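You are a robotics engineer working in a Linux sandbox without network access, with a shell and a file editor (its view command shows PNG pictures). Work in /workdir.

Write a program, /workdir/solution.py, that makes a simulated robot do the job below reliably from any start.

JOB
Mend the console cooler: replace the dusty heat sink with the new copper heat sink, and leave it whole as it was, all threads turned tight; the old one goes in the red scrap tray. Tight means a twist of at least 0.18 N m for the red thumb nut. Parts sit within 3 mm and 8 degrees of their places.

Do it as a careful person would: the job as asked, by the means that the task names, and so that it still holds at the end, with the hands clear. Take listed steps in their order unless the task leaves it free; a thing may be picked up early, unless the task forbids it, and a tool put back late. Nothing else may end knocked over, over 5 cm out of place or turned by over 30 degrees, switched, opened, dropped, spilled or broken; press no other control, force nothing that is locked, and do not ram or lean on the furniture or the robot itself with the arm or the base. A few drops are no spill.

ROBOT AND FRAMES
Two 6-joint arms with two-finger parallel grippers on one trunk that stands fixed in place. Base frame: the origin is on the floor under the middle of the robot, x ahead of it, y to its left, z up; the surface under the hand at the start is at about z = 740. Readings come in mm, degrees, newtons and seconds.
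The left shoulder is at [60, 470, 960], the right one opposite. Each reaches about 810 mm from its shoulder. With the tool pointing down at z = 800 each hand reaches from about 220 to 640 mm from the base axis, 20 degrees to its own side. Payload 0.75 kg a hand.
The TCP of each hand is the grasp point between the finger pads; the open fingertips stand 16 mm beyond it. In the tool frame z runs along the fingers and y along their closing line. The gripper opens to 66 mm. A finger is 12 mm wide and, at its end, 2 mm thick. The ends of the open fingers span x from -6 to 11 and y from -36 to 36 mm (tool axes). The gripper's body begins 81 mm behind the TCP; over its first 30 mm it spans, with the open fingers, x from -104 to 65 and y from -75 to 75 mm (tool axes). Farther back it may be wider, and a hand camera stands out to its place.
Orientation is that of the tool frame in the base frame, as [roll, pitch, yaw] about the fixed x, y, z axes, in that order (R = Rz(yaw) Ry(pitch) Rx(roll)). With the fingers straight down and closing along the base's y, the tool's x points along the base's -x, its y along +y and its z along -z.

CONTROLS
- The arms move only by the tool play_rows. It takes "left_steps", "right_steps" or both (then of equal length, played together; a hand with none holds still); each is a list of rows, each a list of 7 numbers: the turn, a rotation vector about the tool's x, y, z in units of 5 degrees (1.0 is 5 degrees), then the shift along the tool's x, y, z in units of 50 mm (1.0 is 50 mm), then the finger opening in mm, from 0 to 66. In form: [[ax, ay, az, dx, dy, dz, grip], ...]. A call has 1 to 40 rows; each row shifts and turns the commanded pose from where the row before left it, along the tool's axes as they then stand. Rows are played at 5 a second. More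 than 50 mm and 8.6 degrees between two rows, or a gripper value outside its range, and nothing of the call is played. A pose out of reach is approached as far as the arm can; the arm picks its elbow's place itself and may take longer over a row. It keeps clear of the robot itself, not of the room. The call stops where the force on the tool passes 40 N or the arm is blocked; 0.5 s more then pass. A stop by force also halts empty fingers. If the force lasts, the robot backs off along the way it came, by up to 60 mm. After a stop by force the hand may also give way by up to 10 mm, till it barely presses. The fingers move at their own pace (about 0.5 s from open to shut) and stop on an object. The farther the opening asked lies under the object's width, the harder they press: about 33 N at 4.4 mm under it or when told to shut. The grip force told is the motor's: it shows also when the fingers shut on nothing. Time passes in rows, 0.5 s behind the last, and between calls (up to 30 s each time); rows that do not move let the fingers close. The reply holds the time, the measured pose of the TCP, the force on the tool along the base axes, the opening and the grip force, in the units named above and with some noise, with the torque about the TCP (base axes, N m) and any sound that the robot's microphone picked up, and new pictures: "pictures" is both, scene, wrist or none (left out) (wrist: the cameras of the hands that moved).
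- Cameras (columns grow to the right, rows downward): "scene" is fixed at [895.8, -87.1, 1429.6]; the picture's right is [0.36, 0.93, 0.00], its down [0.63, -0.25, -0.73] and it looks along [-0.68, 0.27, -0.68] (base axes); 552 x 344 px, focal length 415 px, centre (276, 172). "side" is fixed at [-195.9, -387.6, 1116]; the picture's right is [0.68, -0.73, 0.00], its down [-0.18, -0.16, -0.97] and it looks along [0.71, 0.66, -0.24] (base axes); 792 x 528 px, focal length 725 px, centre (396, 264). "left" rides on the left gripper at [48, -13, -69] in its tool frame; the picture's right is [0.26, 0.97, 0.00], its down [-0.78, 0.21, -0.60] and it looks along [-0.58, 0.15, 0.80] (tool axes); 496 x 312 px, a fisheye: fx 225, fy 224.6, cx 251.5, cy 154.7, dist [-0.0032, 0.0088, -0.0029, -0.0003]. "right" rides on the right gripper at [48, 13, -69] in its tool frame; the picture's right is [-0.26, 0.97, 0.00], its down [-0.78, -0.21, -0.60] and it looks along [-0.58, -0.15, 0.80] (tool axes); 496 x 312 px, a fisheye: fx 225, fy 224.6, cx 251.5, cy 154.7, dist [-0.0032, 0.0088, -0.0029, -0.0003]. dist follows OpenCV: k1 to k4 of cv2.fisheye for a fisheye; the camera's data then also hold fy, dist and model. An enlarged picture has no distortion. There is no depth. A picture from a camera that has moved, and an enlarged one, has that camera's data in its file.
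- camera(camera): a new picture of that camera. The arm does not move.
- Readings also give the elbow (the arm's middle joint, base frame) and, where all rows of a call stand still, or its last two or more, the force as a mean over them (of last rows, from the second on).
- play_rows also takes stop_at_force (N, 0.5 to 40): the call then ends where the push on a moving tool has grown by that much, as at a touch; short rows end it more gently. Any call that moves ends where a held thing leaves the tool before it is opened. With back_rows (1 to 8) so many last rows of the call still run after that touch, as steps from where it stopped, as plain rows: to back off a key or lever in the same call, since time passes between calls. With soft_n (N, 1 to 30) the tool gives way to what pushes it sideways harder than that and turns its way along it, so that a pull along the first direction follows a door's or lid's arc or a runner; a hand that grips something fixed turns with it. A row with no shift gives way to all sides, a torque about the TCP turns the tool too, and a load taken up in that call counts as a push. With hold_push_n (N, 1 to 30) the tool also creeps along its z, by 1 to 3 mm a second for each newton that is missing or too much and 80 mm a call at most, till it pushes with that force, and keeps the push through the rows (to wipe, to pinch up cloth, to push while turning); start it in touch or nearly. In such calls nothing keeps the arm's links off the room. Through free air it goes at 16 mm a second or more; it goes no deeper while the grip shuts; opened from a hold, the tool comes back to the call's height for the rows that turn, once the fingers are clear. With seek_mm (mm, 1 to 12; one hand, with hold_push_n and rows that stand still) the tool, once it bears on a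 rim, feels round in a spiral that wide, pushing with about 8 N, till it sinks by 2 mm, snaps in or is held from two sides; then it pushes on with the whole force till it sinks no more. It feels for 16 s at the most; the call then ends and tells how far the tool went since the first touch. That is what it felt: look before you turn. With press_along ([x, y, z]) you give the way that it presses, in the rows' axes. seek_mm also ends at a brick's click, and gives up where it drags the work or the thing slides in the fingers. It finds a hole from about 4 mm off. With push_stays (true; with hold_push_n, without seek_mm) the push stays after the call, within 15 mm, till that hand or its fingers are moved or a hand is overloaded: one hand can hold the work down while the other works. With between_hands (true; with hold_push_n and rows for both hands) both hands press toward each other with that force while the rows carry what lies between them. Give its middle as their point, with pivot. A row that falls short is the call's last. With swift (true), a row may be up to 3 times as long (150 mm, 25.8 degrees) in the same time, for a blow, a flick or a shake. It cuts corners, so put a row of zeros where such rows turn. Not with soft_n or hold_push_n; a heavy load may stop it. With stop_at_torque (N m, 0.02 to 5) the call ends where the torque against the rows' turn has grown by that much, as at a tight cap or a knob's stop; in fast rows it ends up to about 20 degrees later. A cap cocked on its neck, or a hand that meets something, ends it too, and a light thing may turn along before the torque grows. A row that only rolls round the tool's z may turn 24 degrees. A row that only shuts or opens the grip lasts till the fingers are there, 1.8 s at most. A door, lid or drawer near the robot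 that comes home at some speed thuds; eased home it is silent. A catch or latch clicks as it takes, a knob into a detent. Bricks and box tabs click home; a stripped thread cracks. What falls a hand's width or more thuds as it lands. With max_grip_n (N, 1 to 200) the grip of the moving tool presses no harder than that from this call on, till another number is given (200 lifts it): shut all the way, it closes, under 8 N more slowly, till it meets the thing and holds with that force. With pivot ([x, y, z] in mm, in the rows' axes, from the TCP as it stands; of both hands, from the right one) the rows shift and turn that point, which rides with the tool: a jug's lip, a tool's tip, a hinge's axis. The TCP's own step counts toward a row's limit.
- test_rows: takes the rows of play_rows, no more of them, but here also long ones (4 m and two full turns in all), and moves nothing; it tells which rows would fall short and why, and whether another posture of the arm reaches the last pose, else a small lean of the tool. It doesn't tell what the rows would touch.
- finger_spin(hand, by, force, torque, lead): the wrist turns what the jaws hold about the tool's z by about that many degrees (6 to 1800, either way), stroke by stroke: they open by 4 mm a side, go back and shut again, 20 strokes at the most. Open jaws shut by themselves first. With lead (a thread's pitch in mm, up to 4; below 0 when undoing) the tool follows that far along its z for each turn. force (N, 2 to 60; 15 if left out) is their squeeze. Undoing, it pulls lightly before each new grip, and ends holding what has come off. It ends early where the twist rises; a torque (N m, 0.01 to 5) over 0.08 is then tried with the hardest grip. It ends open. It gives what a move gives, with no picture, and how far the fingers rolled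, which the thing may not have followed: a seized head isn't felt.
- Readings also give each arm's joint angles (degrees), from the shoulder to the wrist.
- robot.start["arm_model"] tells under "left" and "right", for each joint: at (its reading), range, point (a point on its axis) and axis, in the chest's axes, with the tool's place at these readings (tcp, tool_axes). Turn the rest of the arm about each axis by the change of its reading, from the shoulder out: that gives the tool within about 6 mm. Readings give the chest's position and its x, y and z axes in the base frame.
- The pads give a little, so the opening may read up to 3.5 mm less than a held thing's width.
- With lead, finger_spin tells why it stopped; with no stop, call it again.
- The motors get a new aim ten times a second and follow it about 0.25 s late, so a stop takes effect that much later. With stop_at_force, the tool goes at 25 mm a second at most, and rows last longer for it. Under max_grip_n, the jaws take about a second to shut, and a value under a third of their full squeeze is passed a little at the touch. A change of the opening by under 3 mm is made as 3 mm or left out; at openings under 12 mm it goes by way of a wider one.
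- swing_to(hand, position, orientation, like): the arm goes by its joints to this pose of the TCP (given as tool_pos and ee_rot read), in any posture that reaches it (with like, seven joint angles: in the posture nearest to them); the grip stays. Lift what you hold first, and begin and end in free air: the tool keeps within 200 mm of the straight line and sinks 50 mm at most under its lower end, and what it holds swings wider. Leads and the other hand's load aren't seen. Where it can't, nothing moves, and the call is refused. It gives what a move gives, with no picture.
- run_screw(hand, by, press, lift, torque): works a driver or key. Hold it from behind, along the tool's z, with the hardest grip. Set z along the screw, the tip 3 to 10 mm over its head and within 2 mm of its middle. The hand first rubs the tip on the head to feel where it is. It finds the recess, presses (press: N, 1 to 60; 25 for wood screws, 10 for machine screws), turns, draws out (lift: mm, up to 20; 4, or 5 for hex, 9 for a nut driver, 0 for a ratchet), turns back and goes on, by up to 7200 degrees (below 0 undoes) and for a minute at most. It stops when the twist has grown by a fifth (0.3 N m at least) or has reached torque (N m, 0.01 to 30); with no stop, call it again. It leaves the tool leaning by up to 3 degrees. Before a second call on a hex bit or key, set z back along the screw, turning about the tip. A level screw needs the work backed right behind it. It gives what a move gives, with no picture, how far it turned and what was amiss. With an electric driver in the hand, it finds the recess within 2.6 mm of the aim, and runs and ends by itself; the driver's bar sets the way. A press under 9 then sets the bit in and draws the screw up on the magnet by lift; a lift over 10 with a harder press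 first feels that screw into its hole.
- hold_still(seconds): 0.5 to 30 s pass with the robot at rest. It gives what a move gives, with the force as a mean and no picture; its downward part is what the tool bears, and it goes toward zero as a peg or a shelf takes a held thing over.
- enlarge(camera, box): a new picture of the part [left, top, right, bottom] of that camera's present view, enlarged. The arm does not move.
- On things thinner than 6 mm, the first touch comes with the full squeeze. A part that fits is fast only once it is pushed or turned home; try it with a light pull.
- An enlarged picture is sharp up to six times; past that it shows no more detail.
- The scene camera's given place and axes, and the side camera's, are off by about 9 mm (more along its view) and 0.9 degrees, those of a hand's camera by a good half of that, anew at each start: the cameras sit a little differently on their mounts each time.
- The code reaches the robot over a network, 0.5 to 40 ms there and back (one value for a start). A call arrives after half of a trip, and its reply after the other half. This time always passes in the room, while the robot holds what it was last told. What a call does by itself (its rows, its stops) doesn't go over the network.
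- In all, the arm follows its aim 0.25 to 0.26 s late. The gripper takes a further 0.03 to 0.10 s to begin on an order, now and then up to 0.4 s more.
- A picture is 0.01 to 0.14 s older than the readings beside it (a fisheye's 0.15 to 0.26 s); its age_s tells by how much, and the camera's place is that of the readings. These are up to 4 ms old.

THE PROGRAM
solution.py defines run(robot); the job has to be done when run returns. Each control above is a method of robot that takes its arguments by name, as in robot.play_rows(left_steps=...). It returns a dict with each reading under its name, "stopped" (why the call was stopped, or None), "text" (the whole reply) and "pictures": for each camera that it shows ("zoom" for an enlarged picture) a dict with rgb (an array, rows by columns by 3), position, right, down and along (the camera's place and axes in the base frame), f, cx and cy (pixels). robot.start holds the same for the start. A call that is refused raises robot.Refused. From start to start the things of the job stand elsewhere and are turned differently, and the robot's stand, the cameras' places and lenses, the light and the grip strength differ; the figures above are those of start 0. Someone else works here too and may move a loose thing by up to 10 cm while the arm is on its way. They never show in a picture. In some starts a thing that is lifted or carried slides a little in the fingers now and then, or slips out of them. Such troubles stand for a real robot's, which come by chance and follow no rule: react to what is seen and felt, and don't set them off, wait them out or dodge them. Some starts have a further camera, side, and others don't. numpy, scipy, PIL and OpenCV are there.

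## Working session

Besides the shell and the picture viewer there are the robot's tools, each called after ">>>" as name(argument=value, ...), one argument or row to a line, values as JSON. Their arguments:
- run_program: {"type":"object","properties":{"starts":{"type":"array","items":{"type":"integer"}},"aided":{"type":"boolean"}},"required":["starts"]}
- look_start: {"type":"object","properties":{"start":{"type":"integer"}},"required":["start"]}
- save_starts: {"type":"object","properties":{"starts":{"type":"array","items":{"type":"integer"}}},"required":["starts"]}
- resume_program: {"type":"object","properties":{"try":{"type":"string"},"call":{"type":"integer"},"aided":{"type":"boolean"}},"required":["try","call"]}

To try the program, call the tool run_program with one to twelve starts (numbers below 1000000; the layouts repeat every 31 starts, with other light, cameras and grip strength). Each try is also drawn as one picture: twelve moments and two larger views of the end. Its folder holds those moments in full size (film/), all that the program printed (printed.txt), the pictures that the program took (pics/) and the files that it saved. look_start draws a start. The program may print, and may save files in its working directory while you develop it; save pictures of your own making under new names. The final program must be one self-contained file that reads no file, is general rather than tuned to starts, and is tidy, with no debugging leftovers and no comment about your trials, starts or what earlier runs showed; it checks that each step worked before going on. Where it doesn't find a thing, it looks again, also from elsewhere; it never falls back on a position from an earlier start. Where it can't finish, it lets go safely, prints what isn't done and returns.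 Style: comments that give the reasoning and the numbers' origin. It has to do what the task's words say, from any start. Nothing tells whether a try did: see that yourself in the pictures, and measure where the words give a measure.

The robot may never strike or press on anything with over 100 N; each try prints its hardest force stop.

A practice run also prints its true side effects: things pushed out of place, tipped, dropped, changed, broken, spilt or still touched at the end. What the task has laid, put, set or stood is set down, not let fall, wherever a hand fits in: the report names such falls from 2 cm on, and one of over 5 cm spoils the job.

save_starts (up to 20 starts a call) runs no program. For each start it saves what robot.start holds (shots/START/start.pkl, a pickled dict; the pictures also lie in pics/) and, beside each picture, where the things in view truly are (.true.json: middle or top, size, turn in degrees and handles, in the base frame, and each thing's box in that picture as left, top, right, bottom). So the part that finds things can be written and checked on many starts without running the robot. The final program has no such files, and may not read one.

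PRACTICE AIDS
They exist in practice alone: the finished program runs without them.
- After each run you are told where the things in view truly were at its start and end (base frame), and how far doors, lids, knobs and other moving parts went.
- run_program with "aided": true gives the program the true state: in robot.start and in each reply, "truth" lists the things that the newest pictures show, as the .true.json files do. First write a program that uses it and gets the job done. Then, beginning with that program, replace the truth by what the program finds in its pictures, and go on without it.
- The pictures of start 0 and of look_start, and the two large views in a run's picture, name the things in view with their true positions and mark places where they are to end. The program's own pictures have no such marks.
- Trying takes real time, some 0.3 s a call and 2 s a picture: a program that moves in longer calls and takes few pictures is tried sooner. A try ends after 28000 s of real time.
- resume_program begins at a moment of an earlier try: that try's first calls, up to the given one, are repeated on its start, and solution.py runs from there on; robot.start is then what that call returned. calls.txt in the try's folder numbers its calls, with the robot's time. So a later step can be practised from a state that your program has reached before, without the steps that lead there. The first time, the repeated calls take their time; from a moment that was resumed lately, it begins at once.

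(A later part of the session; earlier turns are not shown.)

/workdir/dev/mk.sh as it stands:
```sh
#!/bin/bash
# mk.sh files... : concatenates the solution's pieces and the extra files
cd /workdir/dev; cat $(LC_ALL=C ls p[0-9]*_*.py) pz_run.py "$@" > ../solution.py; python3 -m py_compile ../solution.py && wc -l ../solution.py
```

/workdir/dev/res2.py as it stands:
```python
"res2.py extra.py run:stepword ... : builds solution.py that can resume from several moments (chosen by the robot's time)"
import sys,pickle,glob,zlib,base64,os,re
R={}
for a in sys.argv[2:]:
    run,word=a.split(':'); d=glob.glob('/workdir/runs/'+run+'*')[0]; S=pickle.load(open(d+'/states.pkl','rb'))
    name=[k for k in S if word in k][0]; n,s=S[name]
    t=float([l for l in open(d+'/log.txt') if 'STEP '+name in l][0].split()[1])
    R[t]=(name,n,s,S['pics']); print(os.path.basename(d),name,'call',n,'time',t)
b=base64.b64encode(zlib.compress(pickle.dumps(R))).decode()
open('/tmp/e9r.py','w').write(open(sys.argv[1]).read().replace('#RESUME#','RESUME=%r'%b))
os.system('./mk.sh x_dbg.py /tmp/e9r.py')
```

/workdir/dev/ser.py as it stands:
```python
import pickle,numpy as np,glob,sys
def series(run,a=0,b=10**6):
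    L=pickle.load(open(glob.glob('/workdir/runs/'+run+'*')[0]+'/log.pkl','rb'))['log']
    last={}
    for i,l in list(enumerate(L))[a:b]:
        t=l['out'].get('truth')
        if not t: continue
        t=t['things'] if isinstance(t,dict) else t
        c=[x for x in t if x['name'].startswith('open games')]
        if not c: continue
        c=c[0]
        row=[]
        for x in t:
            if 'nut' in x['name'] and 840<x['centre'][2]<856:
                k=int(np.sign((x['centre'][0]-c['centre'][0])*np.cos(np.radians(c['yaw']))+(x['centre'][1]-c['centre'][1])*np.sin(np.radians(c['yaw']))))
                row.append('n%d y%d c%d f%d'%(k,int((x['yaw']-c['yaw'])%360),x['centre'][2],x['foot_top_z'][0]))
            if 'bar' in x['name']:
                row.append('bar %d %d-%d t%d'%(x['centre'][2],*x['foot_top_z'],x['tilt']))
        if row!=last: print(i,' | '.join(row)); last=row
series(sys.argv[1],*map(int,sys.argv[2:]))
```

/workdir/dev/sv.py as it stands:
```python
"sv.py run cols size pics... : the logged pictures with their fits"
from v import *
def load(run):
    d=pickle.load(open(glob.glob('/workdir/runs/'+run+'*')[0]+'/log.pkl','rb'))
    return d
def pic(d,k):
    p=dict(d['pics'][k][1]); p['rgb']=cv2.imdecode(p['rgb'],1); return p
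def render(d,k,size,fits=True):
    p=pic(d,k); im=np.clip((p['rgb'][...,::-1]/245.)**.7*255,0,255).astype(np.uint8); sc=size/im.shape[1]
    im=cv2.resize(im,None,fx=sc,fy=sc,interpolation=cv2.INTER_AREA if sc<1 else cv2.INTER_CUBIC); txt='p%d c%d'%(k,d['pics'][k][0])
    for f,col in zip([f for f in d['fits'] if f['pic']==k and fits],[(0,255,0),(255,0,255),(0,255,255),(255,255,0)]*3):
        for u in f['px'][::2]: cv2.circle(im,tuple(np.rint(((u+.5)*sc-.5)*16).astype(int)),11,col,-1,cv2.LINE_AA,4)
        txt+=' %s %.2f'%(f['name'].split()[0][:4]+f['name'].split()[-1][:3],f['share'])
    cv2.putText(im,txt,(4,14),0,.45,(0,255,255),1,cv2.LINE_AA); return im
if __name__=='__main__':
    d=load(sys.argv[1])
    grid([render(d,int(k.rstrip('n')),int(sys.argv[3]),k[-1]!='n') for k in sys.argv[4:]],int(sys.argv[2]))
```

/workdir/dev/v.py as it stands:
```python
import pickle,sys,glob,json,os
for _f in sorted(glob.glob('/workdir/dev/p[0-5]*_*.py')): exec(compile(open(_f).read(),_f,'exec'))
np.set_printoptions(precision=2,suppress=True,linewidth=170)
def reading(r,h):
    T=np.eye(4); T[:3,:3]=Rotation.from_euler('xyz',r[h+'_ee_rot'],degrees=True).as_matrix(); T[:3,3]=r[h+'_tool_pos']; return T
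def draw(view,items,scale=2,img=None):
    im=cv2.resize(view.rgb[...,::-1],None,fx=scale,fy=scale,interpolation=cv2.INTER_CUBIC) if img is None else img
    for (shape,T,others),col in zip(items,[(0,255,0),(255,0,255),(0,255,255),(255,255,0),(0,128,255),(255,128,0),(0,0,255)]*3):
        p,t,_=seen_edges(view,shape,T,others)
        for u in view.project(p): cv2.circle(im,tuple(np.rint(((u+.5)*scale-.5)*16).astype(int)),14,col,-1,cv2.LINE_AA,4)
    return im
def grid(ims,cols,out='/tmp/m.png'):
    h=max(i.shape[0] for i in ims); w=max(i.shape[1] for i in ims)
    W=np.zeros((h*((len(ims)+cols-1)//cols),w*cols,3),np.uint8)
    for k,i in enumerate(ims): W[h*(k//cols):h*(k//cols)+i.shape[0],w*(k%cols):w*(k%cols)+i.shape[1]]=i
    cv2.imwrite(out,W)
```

View /tmp/m.png

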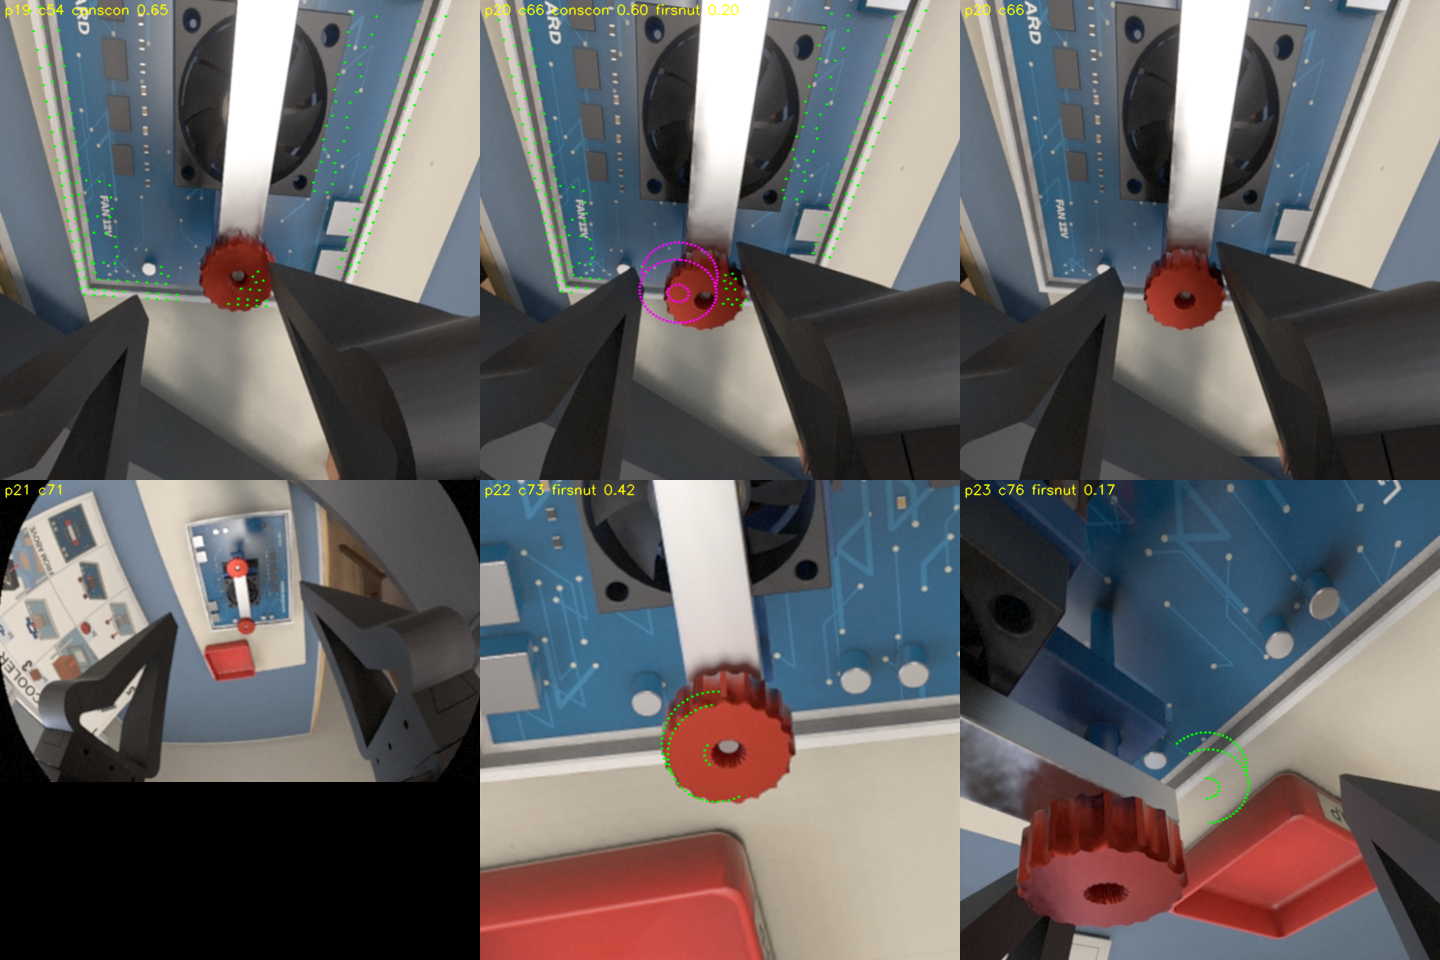

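```bash
cd /workdir/runs; sed -n '/STEP take off the clamp bar/,/STEP take off the fan/p' 035_start1/log.txt | cut -c1-200; sed -n '/STEP fit the clamp bar/,$p' 035_start1/log.txt | cut -c1-420 | head -70
```

```text
 205   335 STEP take off the clamp bar
 205   335   plan clamp bar right lean 0 [ 453. -246.  740.] -137 True
 209   343   fit p39 console 0.85 487 moved [-0.  -0.3 -0.2  0.  -0.1  0. ]
 213   347   lower None 2:2.1(-0.1,-0.8)3 0:-1.0(0.1,-0.8)4
 214   349   grip 15.2 19.9 [3.2, 4.0, 0.2] [ 400.5 -118.9  849.1]
 215   350   lift miss [-0.2 -0.2 -2.8] [0.4, -0.4, -5.0] 15.2
 216   351   lift miss [-0.1 -0.3 -2.5] [4.1, 3.8, -4.7] 15.2
 217   352   lift miss [-0.8 -0.6 -3.7] [-0.6, 0.2, -5.4] 15.2
 218   354   lift miss [-0.4 -0.5 -2.5] [0.5, 0.2, -5.9] 15.2
 219   355   lift miss [-0.4 -0.8 -3.4] [-0.1, 1.3, -7.1] 15.2
 222   358   held p40 clamp bar 0.74 226 moved [-0.7 -0.5  2.6  0.3 -1.7 -0.8]
 232   369   lower 0.9 37:36.7(-0.9,-0.1)3 29:27.1(-0.0,0.3)1 21:19.4(-1.9,1.2)2 13:12.0(0.1,0.6)3 5:3.8(-0.0,0.1)3 2:2.3(0.6,0.7)5 -1:1.0(1.4,1.8)8 -4:0.9(1.7,1.9)15 -7:0.9(1.8,2.0)2
 234   372 STEP take off the fan
 488   657 STEP fit the clamp bar
 488   657   plan clamp bar right lean 0 [ 399. -120.  830.] -140 True
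 491   661   fit p67 clamp bar 0.91 315 moved [ 0.3  0.8 -0.1  0.5 -2.3  0.4]
 494   663   fit p68 clamp bar 0.85 303 moved [-0.6 -0.3 -0.3  1.  -1.7  0.1]
 498   667   lower None 2:1.8(0.2,0.6)4 0:0.1(-0.3,0.4)4
 499   669   grip 15.2 19.5 [-1.2, -0.9, 0.3] [ 457.4 -241.3  760.1]
 500   670   lift miss [-0.7 -0.8 -2.2] [2.4, 0.5, -6.1] 15.2
 501   671   lift miss [-1.3 -0.8 -2.2] [0.8, 1.2, -6.4] 15.2
 502   672   lift miss [ 0.3 -0.3 -1.3] [-0.1, -0.3, -6.8] 15.2
 505   676   held p69 clamp bar 0.77 202 moved [-0.  -0.7 -0.   0.6  4.8  0.2]
 505   676   fit p69 console 0.91 464 moved [-0.1 -0.2  0.1 -0.1  0.  -0. ]
 519   689   lower 0.5 21:20.3(0.2,-0.1)2 19:20.0(0.3,-0.0)0 17:16.6(0.0,0.1)2 15:15.4(0.0,-0.1)1 13:12.0(0.7,0.7)2 7:3.6(0.0,0.2)1 3:2.8(0.3,0.3)-3 1:2.6(0.4,0.5)-2 -1:0.6(0.9,0.7)8 -3:0.5(0.9,0.6)10 -5:1.1(0.5,0.4)-2
 523   693   fit p70 console 0.86 519 moved [ 0.1  0.5 -0.   0.2  0.   0. ]
 523   693   fit p70 clamp bar 0.79 300 moved [-0.7  0.3  3.8  0.6  0.6  0.1]
 523   693   plan clamp bar right lean 0 [ 399. -120.  830.] -140 True
 526   696   fit p71 clamp bar 0.79 301 moved [0.3 0.1 0.8 0.5 0.7 0. ]
 529   698   fit p72 clamp bar 0.83 301 moved [-0.2 -0.1 -0.8  0.   0.9 -0. ]
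 533   702   lower None 2:2.4(0.5,-0.5)3 0:-0.3(0.9,0.9)2
 534   704   grip 15.2 19.8 [2.1, 3.6, 0.7] [ 402.3 -117.3  852.8]
 535   705   lift miss [-0.3 -0.3 -2.2] [0.3, -0.4, -6.6] 15.2
 536   706   lift miss [-0.4 -0.6 -0.7] [-0.2, -0.3, -5.9] 15.2
 537   707   lift miss [-0.5 -0.8 -2.2] [-0.2, 1.0, -5.8] 15.2
 538   709   lift miss [-0.8 -1.1 -0.8] [0.8, -0.2, -6.2] 15.2
 539   710   lift miss [-0.5 -1.1 -1.4] [0.6, 0.9, -5.5] 15.2
 542   712   held p73 clamp bar 0.74 204 moved [ 0.5 -0.7  0.1  0.3  1.4 -0.1]
 542   712   fit p73 console 0.90 459 moved [ 0.3 -0.2  0.2 -0.2 -0.   0. ]
 556   725   lower 3.1 21:21.9(-0.1,0.4)2 19:19.1(0.1,0.4)2 17:17.5(0.5,0.7)3 15:16.1(0.1,0.5)2 13:14.0(0.1,0.6)4 7:8.1(0.4,0.4)2 3:4.5(0.2,0.6)2 1:3.5(0.3,0.9)5 -1:3.1(0.5,1.0)9 -3:3.1(0.6,1.1)2
 557   727   lift miss [-1.  -0.2 -1.2] [0.9, 0.9, -5.6] 15.2
 559   728   held p74 clamp bar 0.77 213 moved [ 1.2  0.3 -1.5  0.3 -1.5 -0.2]
 559   728   fit p74 console 0.89 464 moved [-0.6 -0.2 -0.1 -0.1  0.  -0.1]
 576   745   lower 1.7 21:22.5(-0.3,-0.5)3 19:19.4(0.0,0.0)-1 17:18.8(-0.2,0.2)3 15:16.5(-0.2,-0.4)4 13:11.9(-0.6,-0.6)2 7:8.1(-0.4,-0.6)1 3:4.6(-0.2,0.3)4 1:2.4(0.2,-0.1)4 -1:1.8(0.2,-0.0)4 -3:1.7(0.3,0.1)8 -5:2.3(-0.2,0.1)-2
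 580   748   fit p75 console 0.86 505 moved [ 0.1 -0.  -0.1  0.2 -0.1  0. ]
 580   748   fit p75 clamp bar 0.82 301 moved [-1.6 -0.1  3.4  0.3  0.   0.1]
 580   748   plan clamp bar right lean 0 [ 399. -120.  830.] -140 True
 583   750   fit p76 clamp bar 0.79 300 moved [0.4 0.3 1.9 1.7 3.6 0.2]
 586   753   fit p77 clamp bar 0.79 304 moved [ 0.5  0.3 -3.1  2.2 -2.6 -0.1]
 590   757   lower None 2:0.5(2.1,-1.7)2 0:-0.1(0.1,-0.5)-3
 591   759   grip 15.2 19.7 [-1.6, -1.6, -0.1] [ 400.3 -118.   851.3]
 592   760   lift miss [-0.4 -0.2  0.3] [3.4, 5.4, -4.7] 15.2
 593   761   lift miss [-0.3 -0.5 -0.9] [1.2, 3.1, -6.1] 15.2
 594   762   lift miss [-0.4 -0.7 -2.5] [1.4, 0.2, -6.7] 15.2
 595   764   lift miss [ 0.1 -2.   0.2] [-0.5, 0.2, -5.9] 15.2
 596   764   lift miss [-0.3 -1.9 -1.3] [1.2, -0.2, -5.6] 15.2
 599   767   held p78 clamp bar 0.76 217 moved [-0.2  0.1 -2.5  0.4 -0.6 -0.1]
 599   767   fit p78 console 0.90 457 moved [ 0.2 -0.   0.2 -0.2  0.1  0. ]
 617   783   lower -1.0 21:21.5(0.5,0.6)3 19:19.6(2.0,-0.6)3 17:16.2(0.4,0.0)2 15:16.1(0.4,0.8)-3 13:12.6(0.5,0.1)2 7:6.8(0.3,0.7)3 3:3.2(0.3,-0.2)2 1:1.2(0.4,0.8)3 -1:-0.4(0.6,-0.2)3 -3:-0.4(0.7,-0.0)6 -5:-1.0(1.1,0.3)8 -7:-0.8(0.9,0.5)-2
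 621   787   fit p79 console 0.87 505 moved [ 0.1  0.1 -0.1  0.2 -0.1 -0.1]
 621   787   fit p79 clamp bar 0.82 300 moved [-0.2  0.2  4.3  0.7  1.4 -0. ]
 621   787   plan clamp bar right lean 0 [ 399. -120.  830.] -140 True
 624   789   fit p80 clamp bar 0.79 301 moved [-0.1  0.   1.   1.6  0.2  0.1]
 627   792   fit p81 clamp bar 0.77 300 moved [-0.1  0.5 -1.   1.5  0.9 -0.1]
 631   796   lower None 2:1.6(-0.3,0.6)3 0:-1.6(-0.9,-0.2)3
 633   798   grip 15.2 19.5 [-1.7, -1.5, -1.4] [ 401.3 -118.6  853.2]
 634   800    TEXT stopped in row 2 (right hand): the held thing left the tool; the commanded pose is now the measured one ['stopped in row 2 (right hand): the held thing left the tool; the commanded pose is now the measured one']
 634   800   lift miss [1.3 0.6 1.2] [-0.1, -1.1, -0.2] 0.0
 634   800 RECOVER the clamp bar is not where it was | console 392 -117 801 y-140 t0; copper 396 -121 787 y-140 t0; collar 396 -121 813 y-140 t0; fan 396 -120 822 y-140 t0; bar 396 -121 834 y-140 t0; nut 386 -329 747 y125 t0; nut 524 -181 747 y111 t0; dusty  564 -11 772 y-137 t0; tray 572 -5 766 y-138 t0
 636   802   lift miss [-0.6 -1.2  2.3] [0.7, 1.0, -6.0] 12.2
 640   806   cand p82 clamp bar [('0.76', 400, -119), ('0.72', 422, -100), ('0.68', 467, -169), ('0.68', 485, -154)]
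 642   810   fit p83 clamp bar 0.88 316 moved [-2.4  0.1  7.7 -1.7  1.2 -0.9]
 642   810   plan clamp bar right lean 0 [ 399. -120.  830.] -140 True
 645   813   fit p84 clamp bar 0.77 300 moved [-2.3 -1.5 -2.4  1.4  5.2  0.3]
 648   815   fit p85 clamp bar 0.72 304 moved [ 0.6  0.2 -2.6  2.8 -0.7  0.1]
 652   820   lower None 2:3.0(-0.4,0.4)2 0:3.0(1.5,3.0)3
 655   823   grip 14.8 19.4 [4.3, 4.3, -0.4] [ 400.4 -115.9  852.6]
 656   824   lift miss [-0.7  0.3 -2.4] [1.8, 1.4, -5.6] 14.8
 657   825   lift miss [-1.  -0.3 -1.8] [1.9, 1.9, -5.3] 14.8
 658   826   lift miss [-0.8 -0.6 -2.1] [0.3, 1.4, -5.9] 14.8
 659   828   lift miss [-0.  -0.9 -0.8] [0.9, 1.8, -6.0] 14.8
 660   829   lift miss [-0.7 -1.8 -1.4] [0.8, 1.0, -7.0] 14.8
 663   831   held p86 clamp bar 0.70 198 moved [ 1.3 -0.4 -0.9  0.5  0.8  0.7]
```

View /workdir/runs/035_start1/film.png

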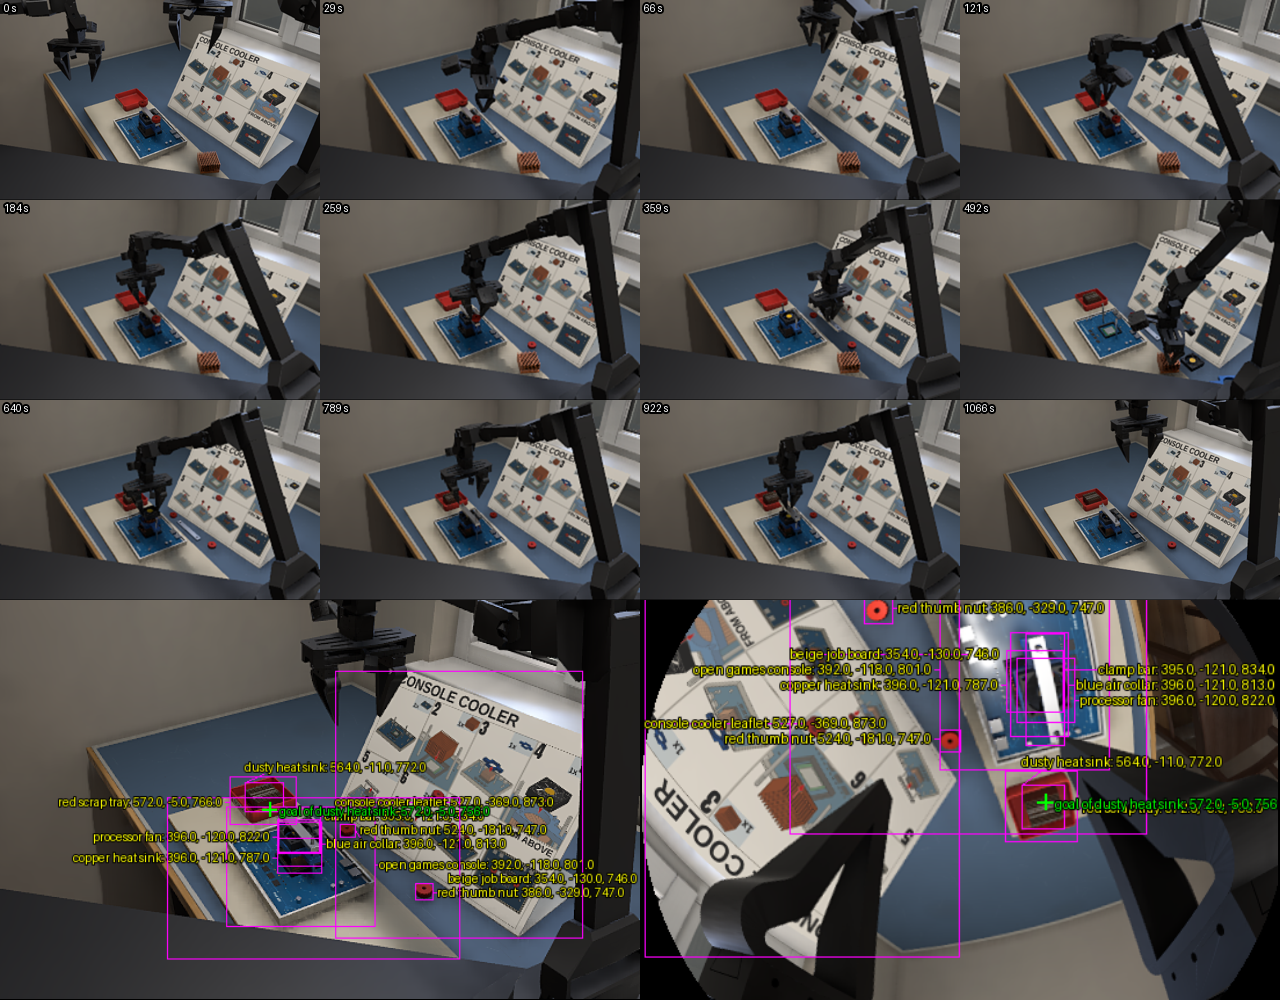

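```bash
cd /workdir/dev; python3 sv.py 035_start1 3 480 70 70n 69 71 72 83; cd ../runs; for s in 1 2 5 11 18 19; do echo start $s; sed -n '/STEP fit the copper/,/STEP screw on the first/p' 035_start$s/log.txt | grep -B2 STEP | grep -E "fit p[0-9]+ (copper|air|fan|clamp)" | cut -c12-100; done
```

```text
start 1
  fit p58 copper heat sink 0.85 967 moved [ 0.3 -0.1 -0.2 -0.  -0.6  0.1]
  fit p62 air collar 0.68 514 moved [-1.3  1.  -0.9 -0.1 -0.2 -0.2]
  fit p66 fan 0.85 363 moved [-1.  -0.  -1.2 -0.1 -0.4  0.1]
start 2
  fit p59 copper heat sink 0.83 967 moved [ 1.  -0.9 -0.1 -0.2 -0.  -0.1]
  fit p64 air collar 0.73 515 moved [ 0.4  0.8 -1.4 -0.3  0.  -0. ]
  fit p68 fan 0.82 364 moved [-1.6  1.  -1.3 -0.2 -0.4  0.2]
  fit p80 clamp bar 0.79 315 moved [-1.   0.   1.   0.9 -0.6 -0.1]
start 5
  fit p59 copper heat sink 0.92 967 moved [-0.7  0.5 -0.2 -0.1  0.2  0.2]
  fit p63 air collar 0.73 513 moved [-1.1  0.6 -1.2 -0.  -0.  -0.3]
  fit p67 fan 0.87 363 moved [-1.   0.7 -1.5 -0.2 -0.5  0.2]
  fit p71 clamp bar 0.87 297 moved [-0.3  0.5  1.1 -0.4 -1.1  0.1]
start 11
  fit p58 copper heat sink 0.95 967 moved [ 0.2  0.5 -1.9  0.6  0.1 -0.1]
  fit p64 air collar 0.80 513 moved [ 1.   0.1 -1.2 -0.4  0.5 -0.2]
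  fit p68 fan 0.92 364 moved [-0.5  1.  -1.4  0.2  0.3  0.1]
  fit p72 clamp bar 0.86 300 moved [-0.3  1.7  0.7  2.9  2.1  0.3]
start 18
  fit p65 copper heat sink 0.77 967 moved [-0.8 -1.9 -0.  -0.3  0.1 -0.1]
  fit p70 air collar 0.68 513 moved [ 0.6 -0.9 -2.   0.5 -0.4  0.3]
  fit p74 fan 0.87 363 moved [ 0.4  0.9 -1.   0.1  0.5  0.2]
  fit p86 clamp bar 0.83 300 moved [0.1 0.3 0.6 0.5 0.4 0. ]
start 19
  fit p67 copper heat sink 0.94 891 moved [ 0.9 -0.1 -1.6 -0.   0.1  0.1]
  fit p71 air collar 0.76 490 moved [-1.   1.3 -0.6 -0.7  0.  -0. ]
  fit p75 fan 0.87 364 moved [ 0.7  0.3 -1.  -0.2  0.6 -0.1]
  fit p99 clamp bar 0.90 300 moved [-0.6  1.3 -0.3  4.  -0.2 -0.1]
```

View /tmp/m.png

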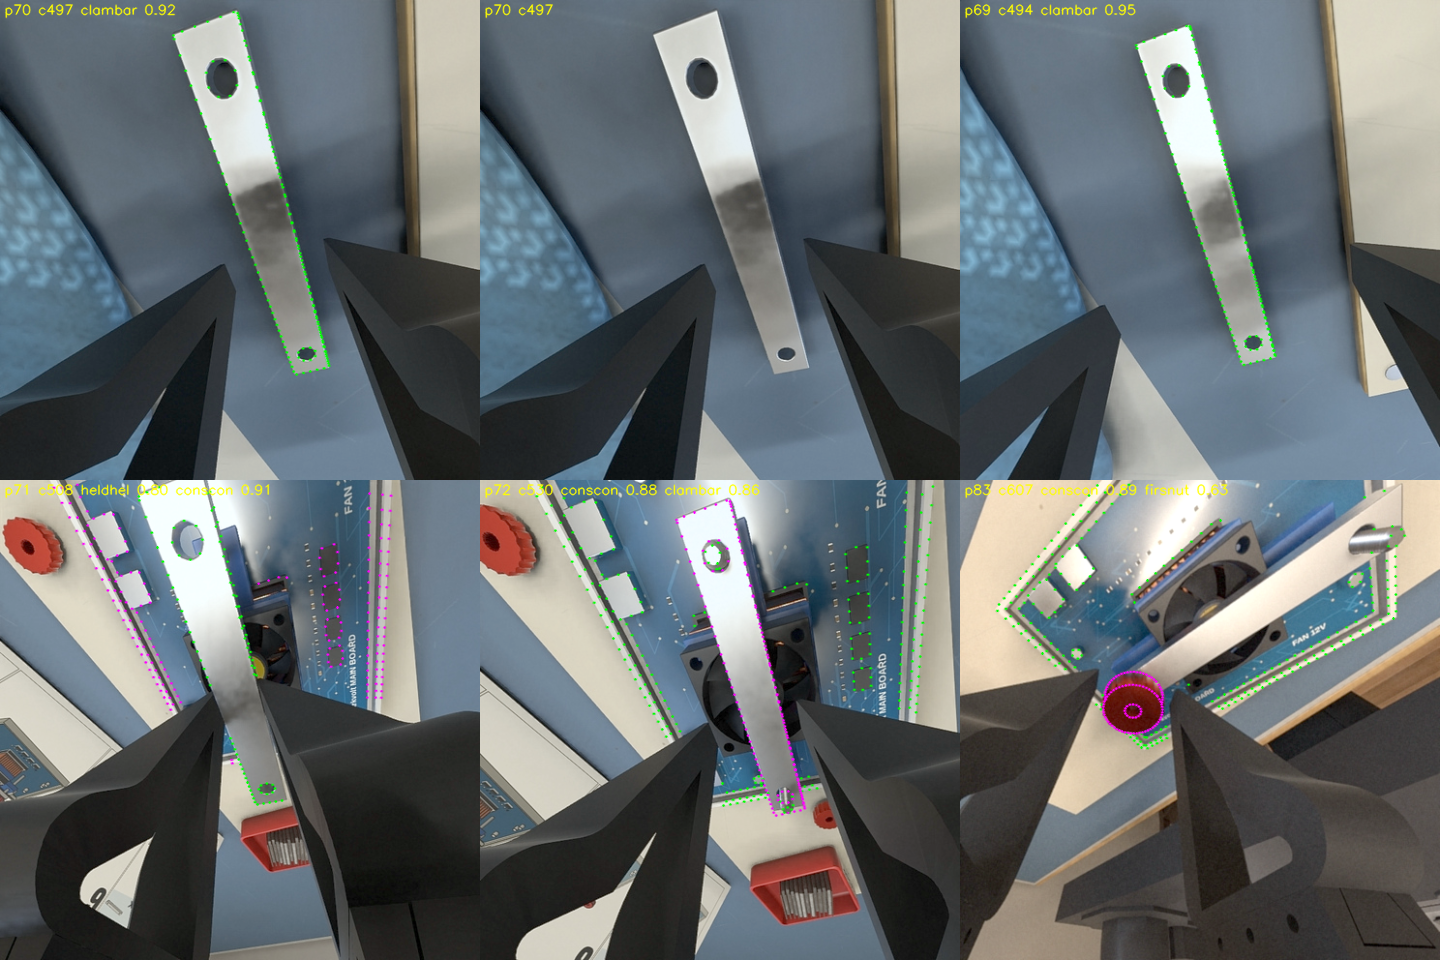

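```bash
cd /workdir/dev; grep -n "glob.glob('/workdir/runs" *.py | cut -c1-140 | head -20; sed -i "s#glob.glob('/workdir/runs/'+run+'\*')\[0\]#sorted(glob.glob('/workdir/runs/'+run+'*'))[0]#" sv.py; cat res.py; python3 sv.py 035_start1 3 480 70 70n 69 71 72 83
```

```text
h1.py:5:run=sys.argv[1]; d=load(run); S=pickle.load(open(glob.glob('/workdir/runs/'+run+'*')[0]+'/states.pkl','rb')); S.pop('pics')
h2.py:2:run='018'; d=load(run); S=pickle.load(open(glob.glob('/workdir/runs/'+run+'*')[0]+'/states.pkl','rb')); S.pop('pics')
h7.py:3:S=pickle.load(open(glob.glob('/workdir/runs/018*')[0]+'/states.pkl','rb')); C=S['take off the fan'][1]['things'][1][0]
nuttab.py:3:L=pickle.load(open(glob.glob('/workdir/runs/'+sys.argv[1]+'*')[0]+'/log.pkl','rb'))['log']
nz.py:3:L=pickle.load(open(glob.glob('/workdir/runs/'+sys.argv[1]+'*')[0]+'/log.pkl','rb'))['log']
res.py:3:d=glob.glob('/workdir/runs/'+sys.argv[1]+'*')[0]; S=pickle.load(open(d+'/states.pkl','rb'))
res2.py:5:    run,word=a.split(':'); d=glob.glob('/workdir/runs/'+run+'*')[0]; S=pickle.load(open(d+'/states.pkl','rb'))
ser.py:3:    L=pickle.load(open(glob.glob('/workdir/runs/'+run+'*')[0]+'/log.pkl','rb'))['log']
sv.py:4:    d=pickle.load(open(glob.glob('/workdir/runs/'+run+'*')[0]+'/log.pkl','rb'))
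tm.py:2:r=glob.glob('/workdir/runs/'+sys.argv[1]+'*')[0]; d=pickle.load(open(r+'/log.pkl','rb')); L=d['log']
"res.py run stepword : builds solution.py for resume_program"
import sys,pickle,glob,zlib,base64,os
d=glob.glob('/workdir/runs/'+sys.argv[1]+'*')[0]; S=pickle.load(open(d+'/states.pkl','rb'))
name=[k for k in S if sys.argv[2] in k][0]; n,s=S[name]
b=base64.b64encode(zlib.compress(pickle.dumps((name,n,s,S['pics'])))).decode()
open('/tmp/e9r.py','w').write(open(sys.argv[3] if len(sys.argv)>3 else 'e9.py').read().replace('#RESUME#','RESUME=%r'%b))
os.system('./mk.sh x_dbg.py /tmp/e9r.py'); print(os.path.basename(d),name,'call',n)
```

View /tmp/m.png

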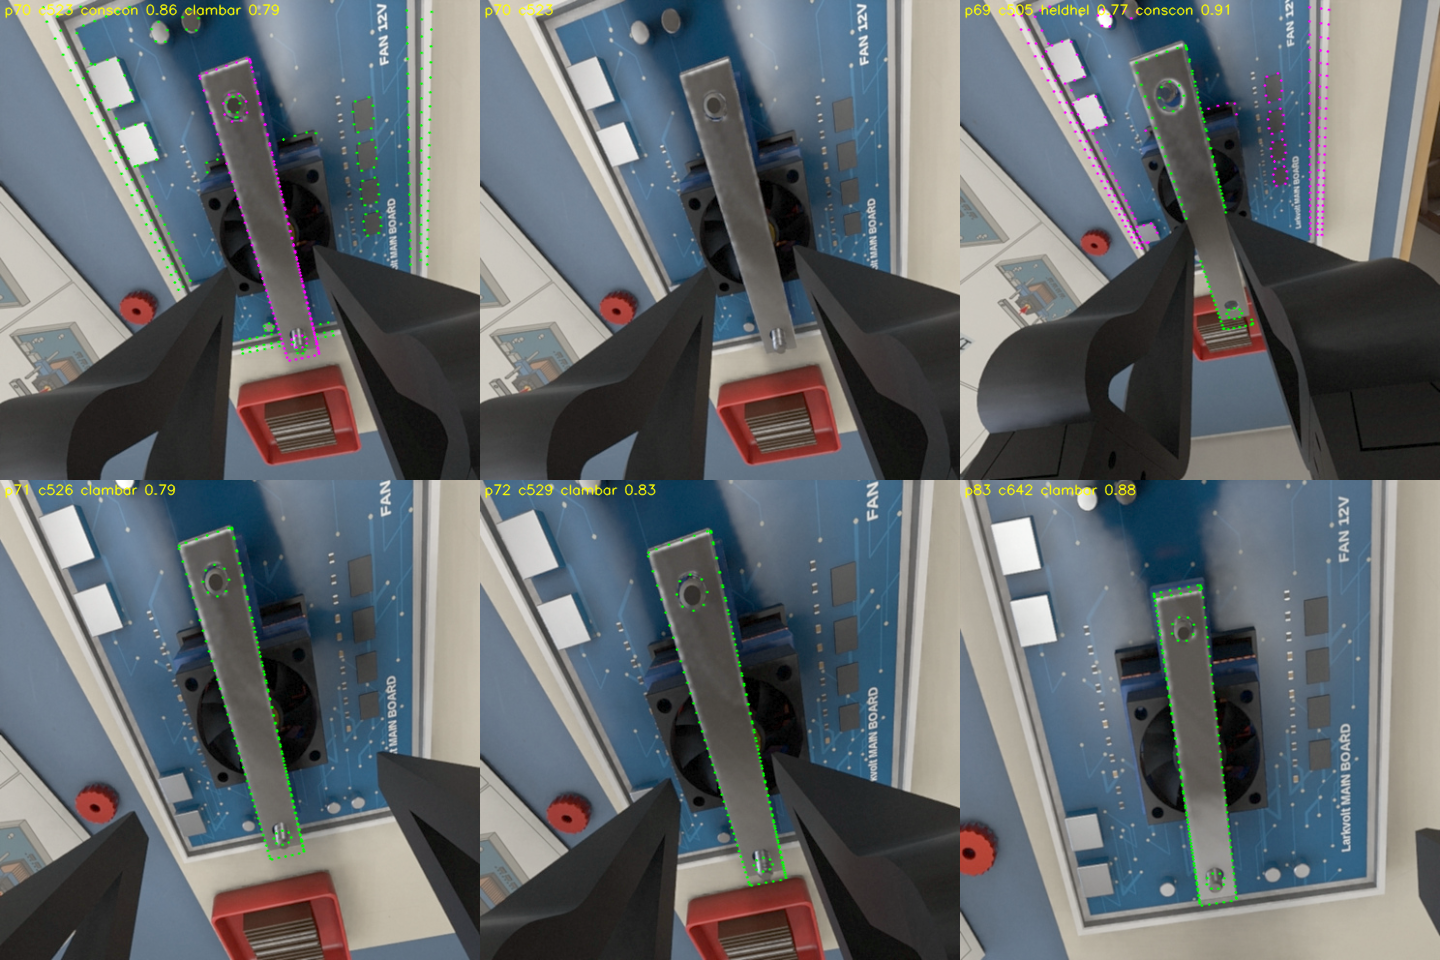

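```bash
cd /workdir/dev; sed -i "s#d=glob.glob('/workdir/runs/'+sys.argv\[1\]+'\*')\[0\]#d=sorted(glob.glob('/workdir/runs/'+sys.argv[1]+'*'))[0]#" res.py; sed -i "s#glob.glob('/workdir/runs/'+run+'\*')\[0\]#sorted(glob.glob('/workdir/runs/'+run+'*'))[0]#" ser.py res2.py; cat > cons.py <<'E'
"cons.py run: when the console truly moved"
import sys,pickle,glob,numpy as np
for run in sys.argv[1:]:
    d=sorted(glob.glob('/workdir/runs/'+run+'*'))[0]; L=pickle.load(open(d+'/log.pkl','rb'))['log']
    steps=[(int(l.split()[0]),l.split('STEP')[1].strip()) for l in open(d+'/log.txt') if 'STEP' in l]
    last={}; print(run)
    for i,l in enumerate(L):
        t=l['out'].get('truth')
        if not t: continue
        t=t['things'] if isinstance(t,dict) else t
        for x in t:
            if any(w in x['name'] for w in('console','tray','board')) and 'centre' in x:
                v=np.array([*x['centre'],x['yaw']]); o=last.setdefault(x['name'],v)
                if np.abs(v-o).max()>3: print('  ',i+1,[s for n,s in steps if n<=i][-1],x['name'],(v-o).round(1)); last[x['name']]=v
E
python3 cons.py 035_start18 035_start19 035_start11 035_start5; cd ../runs; grep -n -B12 -A25 RECOVER 035_start18/log.txt | cut -c1-330
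```

```text
035_start18
   190 take off the second thumb nut open games console [-3.  2.  4. -1.]
   191 take off the second thumb nut open games console [ 0. -4. -4.  0.]
   790 screw on the second thumb nut open games console [-4.  2.  0.  0.]
   808 screw on the second thumb nut open games console [-6. -1.  0. -4.]
   824 screw on the second thumb nut open games console [-4.  0.  0. -2.]
   833 screw on the second thumb nut open games console [-5.  0.  0. -2.]
   953 tighten the thumb nuts open games console [-4.  0.  0. -2.]
035_start19
   840 screw on the second thumb nut open games console [-4.  3.  0. -1.]
035_start11
   712 screw on the second thumb nut open games console [-4. -2.  0.  0.]
035_start5
94- 174   283   rise 6.9 -> 5.9
95- 175   284   plan second thumb nut left lean 12 [621. 272. 740.] -0 True
96- 179   292   fit p34 console 0.87 524 moved [-0.   0.1 -0.1  0.   0.  -0. ]
97- 183   296   lower None 2:2.7(0.9,-0.0)1 0:1.5(-0.3,-1.7)-1
98- 185   299   grip 26.6 16.9 [-3.5, 3.3, 0.6] [460.5   8.2 868.2]
99- 186   300   lift miss [-0.2  0.1 -2.8] [-4.3, 5.1, -10.4] 26.6
100- 187   301   lift miss [-0.9  0.6 -5.9] [-2.3, 2.4, -10.5] 26.6
101- 189   302   fit p35 console 0.88 459 moved [ 0.1 -0.6  0.9  0.1 -0.5 -0.2]
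102- 189   302   lifted False
103- 190   304   lift miss [-1.5  3.2 -8.2] [-10.1, 11.8, -13.1] 26.9
104- 191   306    TEXT stopped in row 5 (left hand): the held thing left the tool; the commanded pose is now the measured one ['stopped in row 5 (left hand): the held thing left the tool; the commanded pose is now the measured one']
105- 191   306   lift miss [-2.1 -2.6  0.6] [-7.3, 8.3, -1.8] 0.3
106: 191   306 RECOVER the second thumb nut is not where it was | console 452 55 801 y-87 t0; copper 534 -162 768 y-96 t0; collar 456 55 813 y-87 t0; fan 456 55 822 y-88 t0; bar 457 56 834 y-87 t0; nut 478 208 759 y114 t0; nut 459 7 852 y107 t0; dusty  457 55 787 y-87 t0; tray 517 301 766 y-91 t0
107- 195   310   cand p36 second thumb nut [('0.54', 490, -25), ('0.43', 461, 3), ('0.34', 478, 204), ('0.04', 512, -31)]
108- 197   312   fit p37 second thumb nut 0.27 222 moved [ -0.5   2.1  -6.8  -9.7 -11.    0. ]
109- 199   313   fit p38 second thumb nut 0.64 221 moved [-1.7  1.1  4.3 -0.8 -0.3 -0. ]
110- 202   321   fit p39 console 0.85 689 moved [ 2.2 -1.  -0.   0.   0.  -0.5]
111- 207   327   grip 26.9 10.6 [6.5, -9.0, 1.9] [459.3   5.7 859. ]
112- 208   331   rolled to -166 26.6 [0.25, 0.14, 0.01] [5.9, -7.6, 2.3] [459.5   5.6 861. ]
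113- 211   336   fit p40 console 0.75 687 moved [ 0.1  0.2 -0.4 -0.  -0.1 -0. ]
114- 211   336   fit p40 second thumb nut 0.59 211 moved [ 0.  -0.4 -0.1 -0.  -0.   0. ]
115- 211   336   rise 5.8 -> 5.4
116- 216   341   grip 26.6 10.7 [-0.5, 1.9, -0.3] [459.    6.2 862.5]
117- 217   344   rolled to -166 26.6 [0.13, 0.22, 0.02] [5.4, -6.7, 0.0] [458.9   5.9 864. ]
118- 220   349   fit p41 console 0.83 668 moved [-0.1  0.   0.3  0.   0.1 -0. ]
119- 220   349   fit p41 second thumb nut 0.61 211 moved [-0.1 -0.1 -0.8  0.  -0.   0. ]
120- 220   349   rise 5.6 -> 5.9
121- 221   351   plan second thumb nut left lean 12 [621. 272. 740.] -0 True
122- 225   359   fit p42 console 0.87 518 moved [ 0.1 -0.1  0.3 -0.1  0.   0.1]
123- 229   363   lower None 2:4.6(1.1,-0.6)4 0:0.9(0.8,-0.1)3
124- 230   365   grip 26.6 18.9 [-5.8, 6.9, -0.5] [459.1   6.3 865.2]
125- 231   366   lift miss [ 0.8 -0.3 -1.4] [0.0, -0.8, -5.1] 26.6
126- 232   367   lift miss [ 0.1 -0.8 -2.4] [2.5, -3.4, -5.0] 26.6
127- 234   368   fit p43 console 0.87 466 moved [ 0.2  0.3 -0.1  0.  -0.  -0.1]
128- 234   368   lifted False
129- 235   369   lift miss [-0.3 -0.7  1.7] [-0.2, 0.5, -4.0] 26.6
130- 236   370   lift miss [-0.1  0.9 -8. ] [-8.2, 8.4, -3.6] 26.6
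131- 239   375   held p44 second thumb nut 0.69 182 moved [-0.6 -0.3 -1.2  0.   0.  -0. ]
```

```bash
cd /workdir/runs; sed -n 55,95p 035_start18/log.txt | cut -c1-150; echo ...; sed -n '/STEP screw on the second/,$p' 035_start18/log.txt | cut -c1-230 | grep -v "fit p"; cat ../dev/ser.py
```

```text
 110   184   lift miss [ 1.8 -1.5  2.8] [-3.1, 2.3, -4.1] 26.9
 111   185   lift miss [-1.1  1.1 -2.4] [13.1, -12.5, -1.2] 26.9
 113   186   fit p25 console 0.83 665 moved [ 0.2 -0.   0.1  0.   0.  -0.1]
 113   186   lifted False
 114   187   lift miss [-0.1  0.3 -1.9] [1.3, -0.4, -5.1] 26.9
 115   188   lift miss [ 0.7 -0.7 -1.7] [1.8, -1.9, -5.7] 26.9
 118   192   held p26 first thumb nut 0.75 190 moved [-0.   0.1  0.2 -0.  -0.   0. ]
 128   202   lower -0.1 37:36.3(-1.2,0.3)2 29:28.8(-1.0,0.4)3 21:22.9(1.7,-1.4)3 13:12.9(-0.5,0.2)2 5:6.0(-0.3,0.2)3 2:4.0(2.7,-0.7)2 -1:0.5(-0.0,-0.1
 130   205 STEP take off the second thumb nut
 133   213   fit p27 console 0.85 698 moved [ 0.4 -0.4 -0.3  0.1 -0.  -0.2]
 141   220   grip 26.9 28.5 [-9.6, 11.4, -1.3] [463.1   8.9 858.3]
 142   224   rolled to -165 26.3 [-0.05, -0.1, -0.04] [3.0, -3.5, 0.2] [462.9   8.4 858.9]
 145   228   fit p28 console 0.77 689 moved [-0.  -0.4  0.2 -0.1  0.   0. ]
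 145   228   fit p28 second thumb nut 0.65 211 moved [ 0.2  1.7  1.6 -0.  -0.  -0. ]
 145   228   rise 3.0 -> 1.6
 147   231   grip 26.6 10.7 [-6.7, 7.5, -0.6] [463.2   8.8 860.4]
 148   234   rolled to -165 26.6 [0.18, 0.18, -0.01] [7.3, -7.6, 4.4] [463.    8.6 861.8]
 151   239   fit p29 console 0.78 687 moved [ 0.2  0.1 -0.1  0.  -0.  -0.1]
 151   239   fit p29 second thumb nut 0.61 211 moved [ 0.   0.8 -0.2  0.1 -0.  -0. ]
 151   239   rise 2.8 -> 2.6
 152   241   grip 26.9 10.8 [-13.0, 15.1, -0.5] [462.7   9.2 863.6]
 153   244   rolled to -165 26.6 [0.19, 0.17, -0.02] [3.4, -2.9, 1.0] [462.7   9.4 864. ]
 156   249   fit p30 console 0.81 681 moved [-0.1 -0.   0.1  0.  -0.   0. ]
 156   249   fit p30 second thumb nut 0.55 211 moved [-0.1  0.5 -0.6  0.1  0.  -0. ]
 156   249   rise 3.3 -> 3.5
 160   253   grip 26.9 11.3 [10.7, -12.9, -0.9] [462.9   9.1 860.6]
 161   257   rolled to -165 26.9 [0.01, 0.15, -0.02] [3.6, -4.0, 0.1] [461.9   8.4 861.9]
 164   262   fit p31 console 0.78 685 moved [ 0.1 -1.   0.1 -0.   0.  -0.3]
 164   262   fit p31 second thumb nut 0.63 211 moved [-0.1  0.7  0.2  0.  -0.   0. ]
 164   262   rise 5.1 -> 4.4
 165   264   grip 26.9 11.0 [11.7, -13.9, 1.8] [461.9   8.5 861. ]
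 166   267   rolled to -165 26.6 [0.1, 0.22, -0.02] [13.5, -14.6, 2.9] [461.6   7.8 861.2]
 169   272   fit p32 console 0.83 677 moved [-0.1 -0.4 -0.1  0.  -0.  -0.3]
 169   272   fit p32 second thumb nut 0.57 211 moved [-0.3  0.5  0.   0.1  0.  -0. ]
 169   272   rise 5.8 -> 5.3
 170   274   grip 26.9 10.6 [8.6, -11.3, 0.3] [460.8   8.7 860.3]
 171   278   rolled to -165 26.6 [-0.04, 0.01, -0.03] [8.1, -8.0, 2.3] [460.1   8.5 861.5]
 174   283   fit p33 console 0.83 670 moved [ 0.1 -0.8  0.1 -0.1 -0.1 -0.3]
 174   283   fit p33 second thumb nut 0.60 211 moved [-0.1  0.4  0.5  0.   0.  -0. ]
 174   283   rise 6.9 -> 5.9
 175   284   plan second thumb nut left lean 12 [621. 272. 740.] -0 True
...
 742   986 STEP screw on the second thumb nut
 742   986   plan second thumb nut left lean 9 [460.   8. 839.] -26 True
 752  1000   lower None 2:1.1(-1.2,0.4)2 0:0.7(-1.1,0.5)4
 753  1002   grip 26.3 18.3 [9.2, -3.3, -0.6] [618.3 270.9 760.4]
 754  1002   lift miss [-0.8  0.5 -3. ] [14.1, -5.1, -4.6] 26.3
 755  1004   lift miss [-3.2  1.  -5.9] [1.3, 0.4, -5.1] 26.3
 756  1005   lift miss [-1.7 -0.  -3.8] [10.2, -3.4, -6.7] 26.3
 759  1010   held p101 second thumb nut 0.76 176 moved [ 1.9 -1.2 -0.6 -0.1  0.   0. ]
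 774  1024   lower 4.4 12:10.2(-0.3,-0.5)-1 10:7.9(0.3,0.6)-1 8.9:6.0(-0.0,0.4)-1 6.9:8.3(-0.2,0.5)-4 4.9:4.5(0.0,0.2)-2 2.9:4.5(0.1,0.3)4 0.9:4.4(0.2,0.2)8 -1.1:4.5(0.1,0.2)-2
 789  1043   grip 26.9 10.6 [-2.5, 2.3, 0.1] [457.3  10.2 860.7]
 790  1046   rolled to 165 26.9 [0.08, 0.15, 0.07] [1.8, -2.9, 0.4] [455.3   8.6 861.3]
 793  1051   rise 6.6 -> 5.5
 798  1056   grip 26.6 10.7 [-2.9, 3.5, -0.5] [454.6  10.3 857.9]
 799  1060   rolled to 165 26.9 [0.11, 0.28, 0.06] [8.0, -12.4, 3.9] [450.4   7.4 858.6]
 802  1064   rise 5.4 -> 4.6
 807  1070   grip 27.4 10.8 [10.1, -12.6, 0.3] [450.4   8.4 855.9]
 808  1073   rolled to 165 26.9 [0.06, 0.3, 0.09] [1.8, -4.4, 0.8] [445.6   6.8 858.5]
 811  1078   rise 4.5 -> 3.7
 814  1081   grip 27.2 11.0 [7.7, -11.0, 4.4] [445.1   7.6 859.3]
 815  1085   rolled to 165 26.6 [0.06, -0.03, 0.05] [-0.3, -0.9, -0.3] [443.8   6.7 859.7]
 818  1090   rise 3.3 -> 2.7
 823  1095   grip 26.6 10.9 [9.5, -11.4, 4.7] [443.3   8.1 859.7]
 824  1098   rolled to 165 26.6 [-0.15, -0.09, 0.01] [-8.1, 9.3, 0.3] [440.6   6.7 858.8]
 827  1104   rise 2.4 -> 1.8
 832  1109   grip 26.6 11.2 [12.5, -15.0, 4.0] [439.8   8.8 856.8]
 833  1112   rolled to 165 26.9 [-0.11, -0.1, 0.01] [-10.4, 12.7, -0.4] [433.5   6.6 857.4]
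 836  1117   rise 2.1 -> 1.1
 841  1122   grip 26.6 10.3 [-0.8, 2.2, -0.1] [434.    7.6 856.9]
 842  1126   rolled to 165 26.6 [-0.23, 0.04, 0.03] [5.2, -8.4, 0.9] [433.7   6.3 855.3]
 845  1130   rise 1.3 -> 0.3
 850  1136   grip 26.6 11.1 [-5.3, 5.8, -0.4] [433.1   7.6 850.1]
 854  1140   rise 0.1 -> 0.0
 855  1142 STEP tighten the thumb nuts
 869  1154   grip 26.6 28.9 [10.7, -13.0, 2.7] [431.6   6.4 855.2]
 877  1162   rise -0.4 -> 0.0
 878  1164   twist second thumb nut -163:0.07 -160:0.06 -157:0.07 -147:0.24 -141:0.22 -135:0.30 -130:0.34 -124:0.38
 892  1177   grip 26.3 28.8 [1.6, -2.1, -0.2] [440.3 103.8 853.6]
 902  1187   rise -0.2 -> -0.0
 903  1188   twist first thumb nut -163:0.04 -160:0.06 -157:0.05 -146:0.13 -134:0.18 -128:0.22 -122:0.18 -116:0.20 -110:0.25 -105:0.28
 915  1200   grip 26.3 29.2 [10.5, -15.0, 5.8] [430.1   6.3 859.6]
 919  1204   rise 0.1 -> 0.0
 920  1205   twist second thumb nut -163:0.07 -160:0.07 -157:0.09 -148:0.43
 931  1216   grip 26.6 29.0 [1.8, -0.7, 1.5] [441.2 100.8 855.3]
 938  1222   rise -0.4 -> 0.0
 939  1224   twist first thumb nut -163:0.09 -160:0.06 -157:0.06 -147:0.28 -141:0.31 -135:0.32 -129:0.37
 953  1237   grip 26.3 28.8 [12.4, -15.7, 3.5] [428.1   8.7 851.8]
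 957  1240   rise 0.6 -> 0.0
 958  1242   twist second thumb nut -164:0.06 -160:0.04 -157:0.08 -148:0.37
 958  1242 STEP check the scrap tray
import pickle,numpy as np,glob,sys
def series(run,a=0,b=10**6):
    L=pickle.load(open(sorted(glob.glob('/workdir/runs/'+run+'*'))[0]+'/log.pkl','rb'))['log']
    last={}
    for i,l in list(enumerate(L))[a:b]:
        t=l['out'].get('truth')
        if not t: continue
        t=t['things'] if isinstance(t,dict) else t
        c=[x for x in t if x['name'].startswith('open games')]
        if not c: continue
        c=c[0]
        row=[]
        for x in t:
            if 'nut' in x['name'] and 840<x['centre'][2]<856:
                k=int(np.sign((x['centre'][0]-c['centre'][0])*np.cos(np.radians(c['yaw']))+(x['centre'][1]-c['centre'][1])*np.sin(np.radians(c['yaw']))))
                row.append('n%d y%d c%d f%d'%(k,int((x['yaw']-c['yaw'])%360),x['centre'][2],x['foot_top_z'][0]))
            if 'bar' in x['name']:
                row.append('bar %d %d-%d t%d'%(x['centre'][2],*x['foot_top_z'],x['tilt']))
        if row!=last: print(i,' | '.join(row)); last=row
series(sys.argv[1],*map(int,sys.argv[2:]))
```

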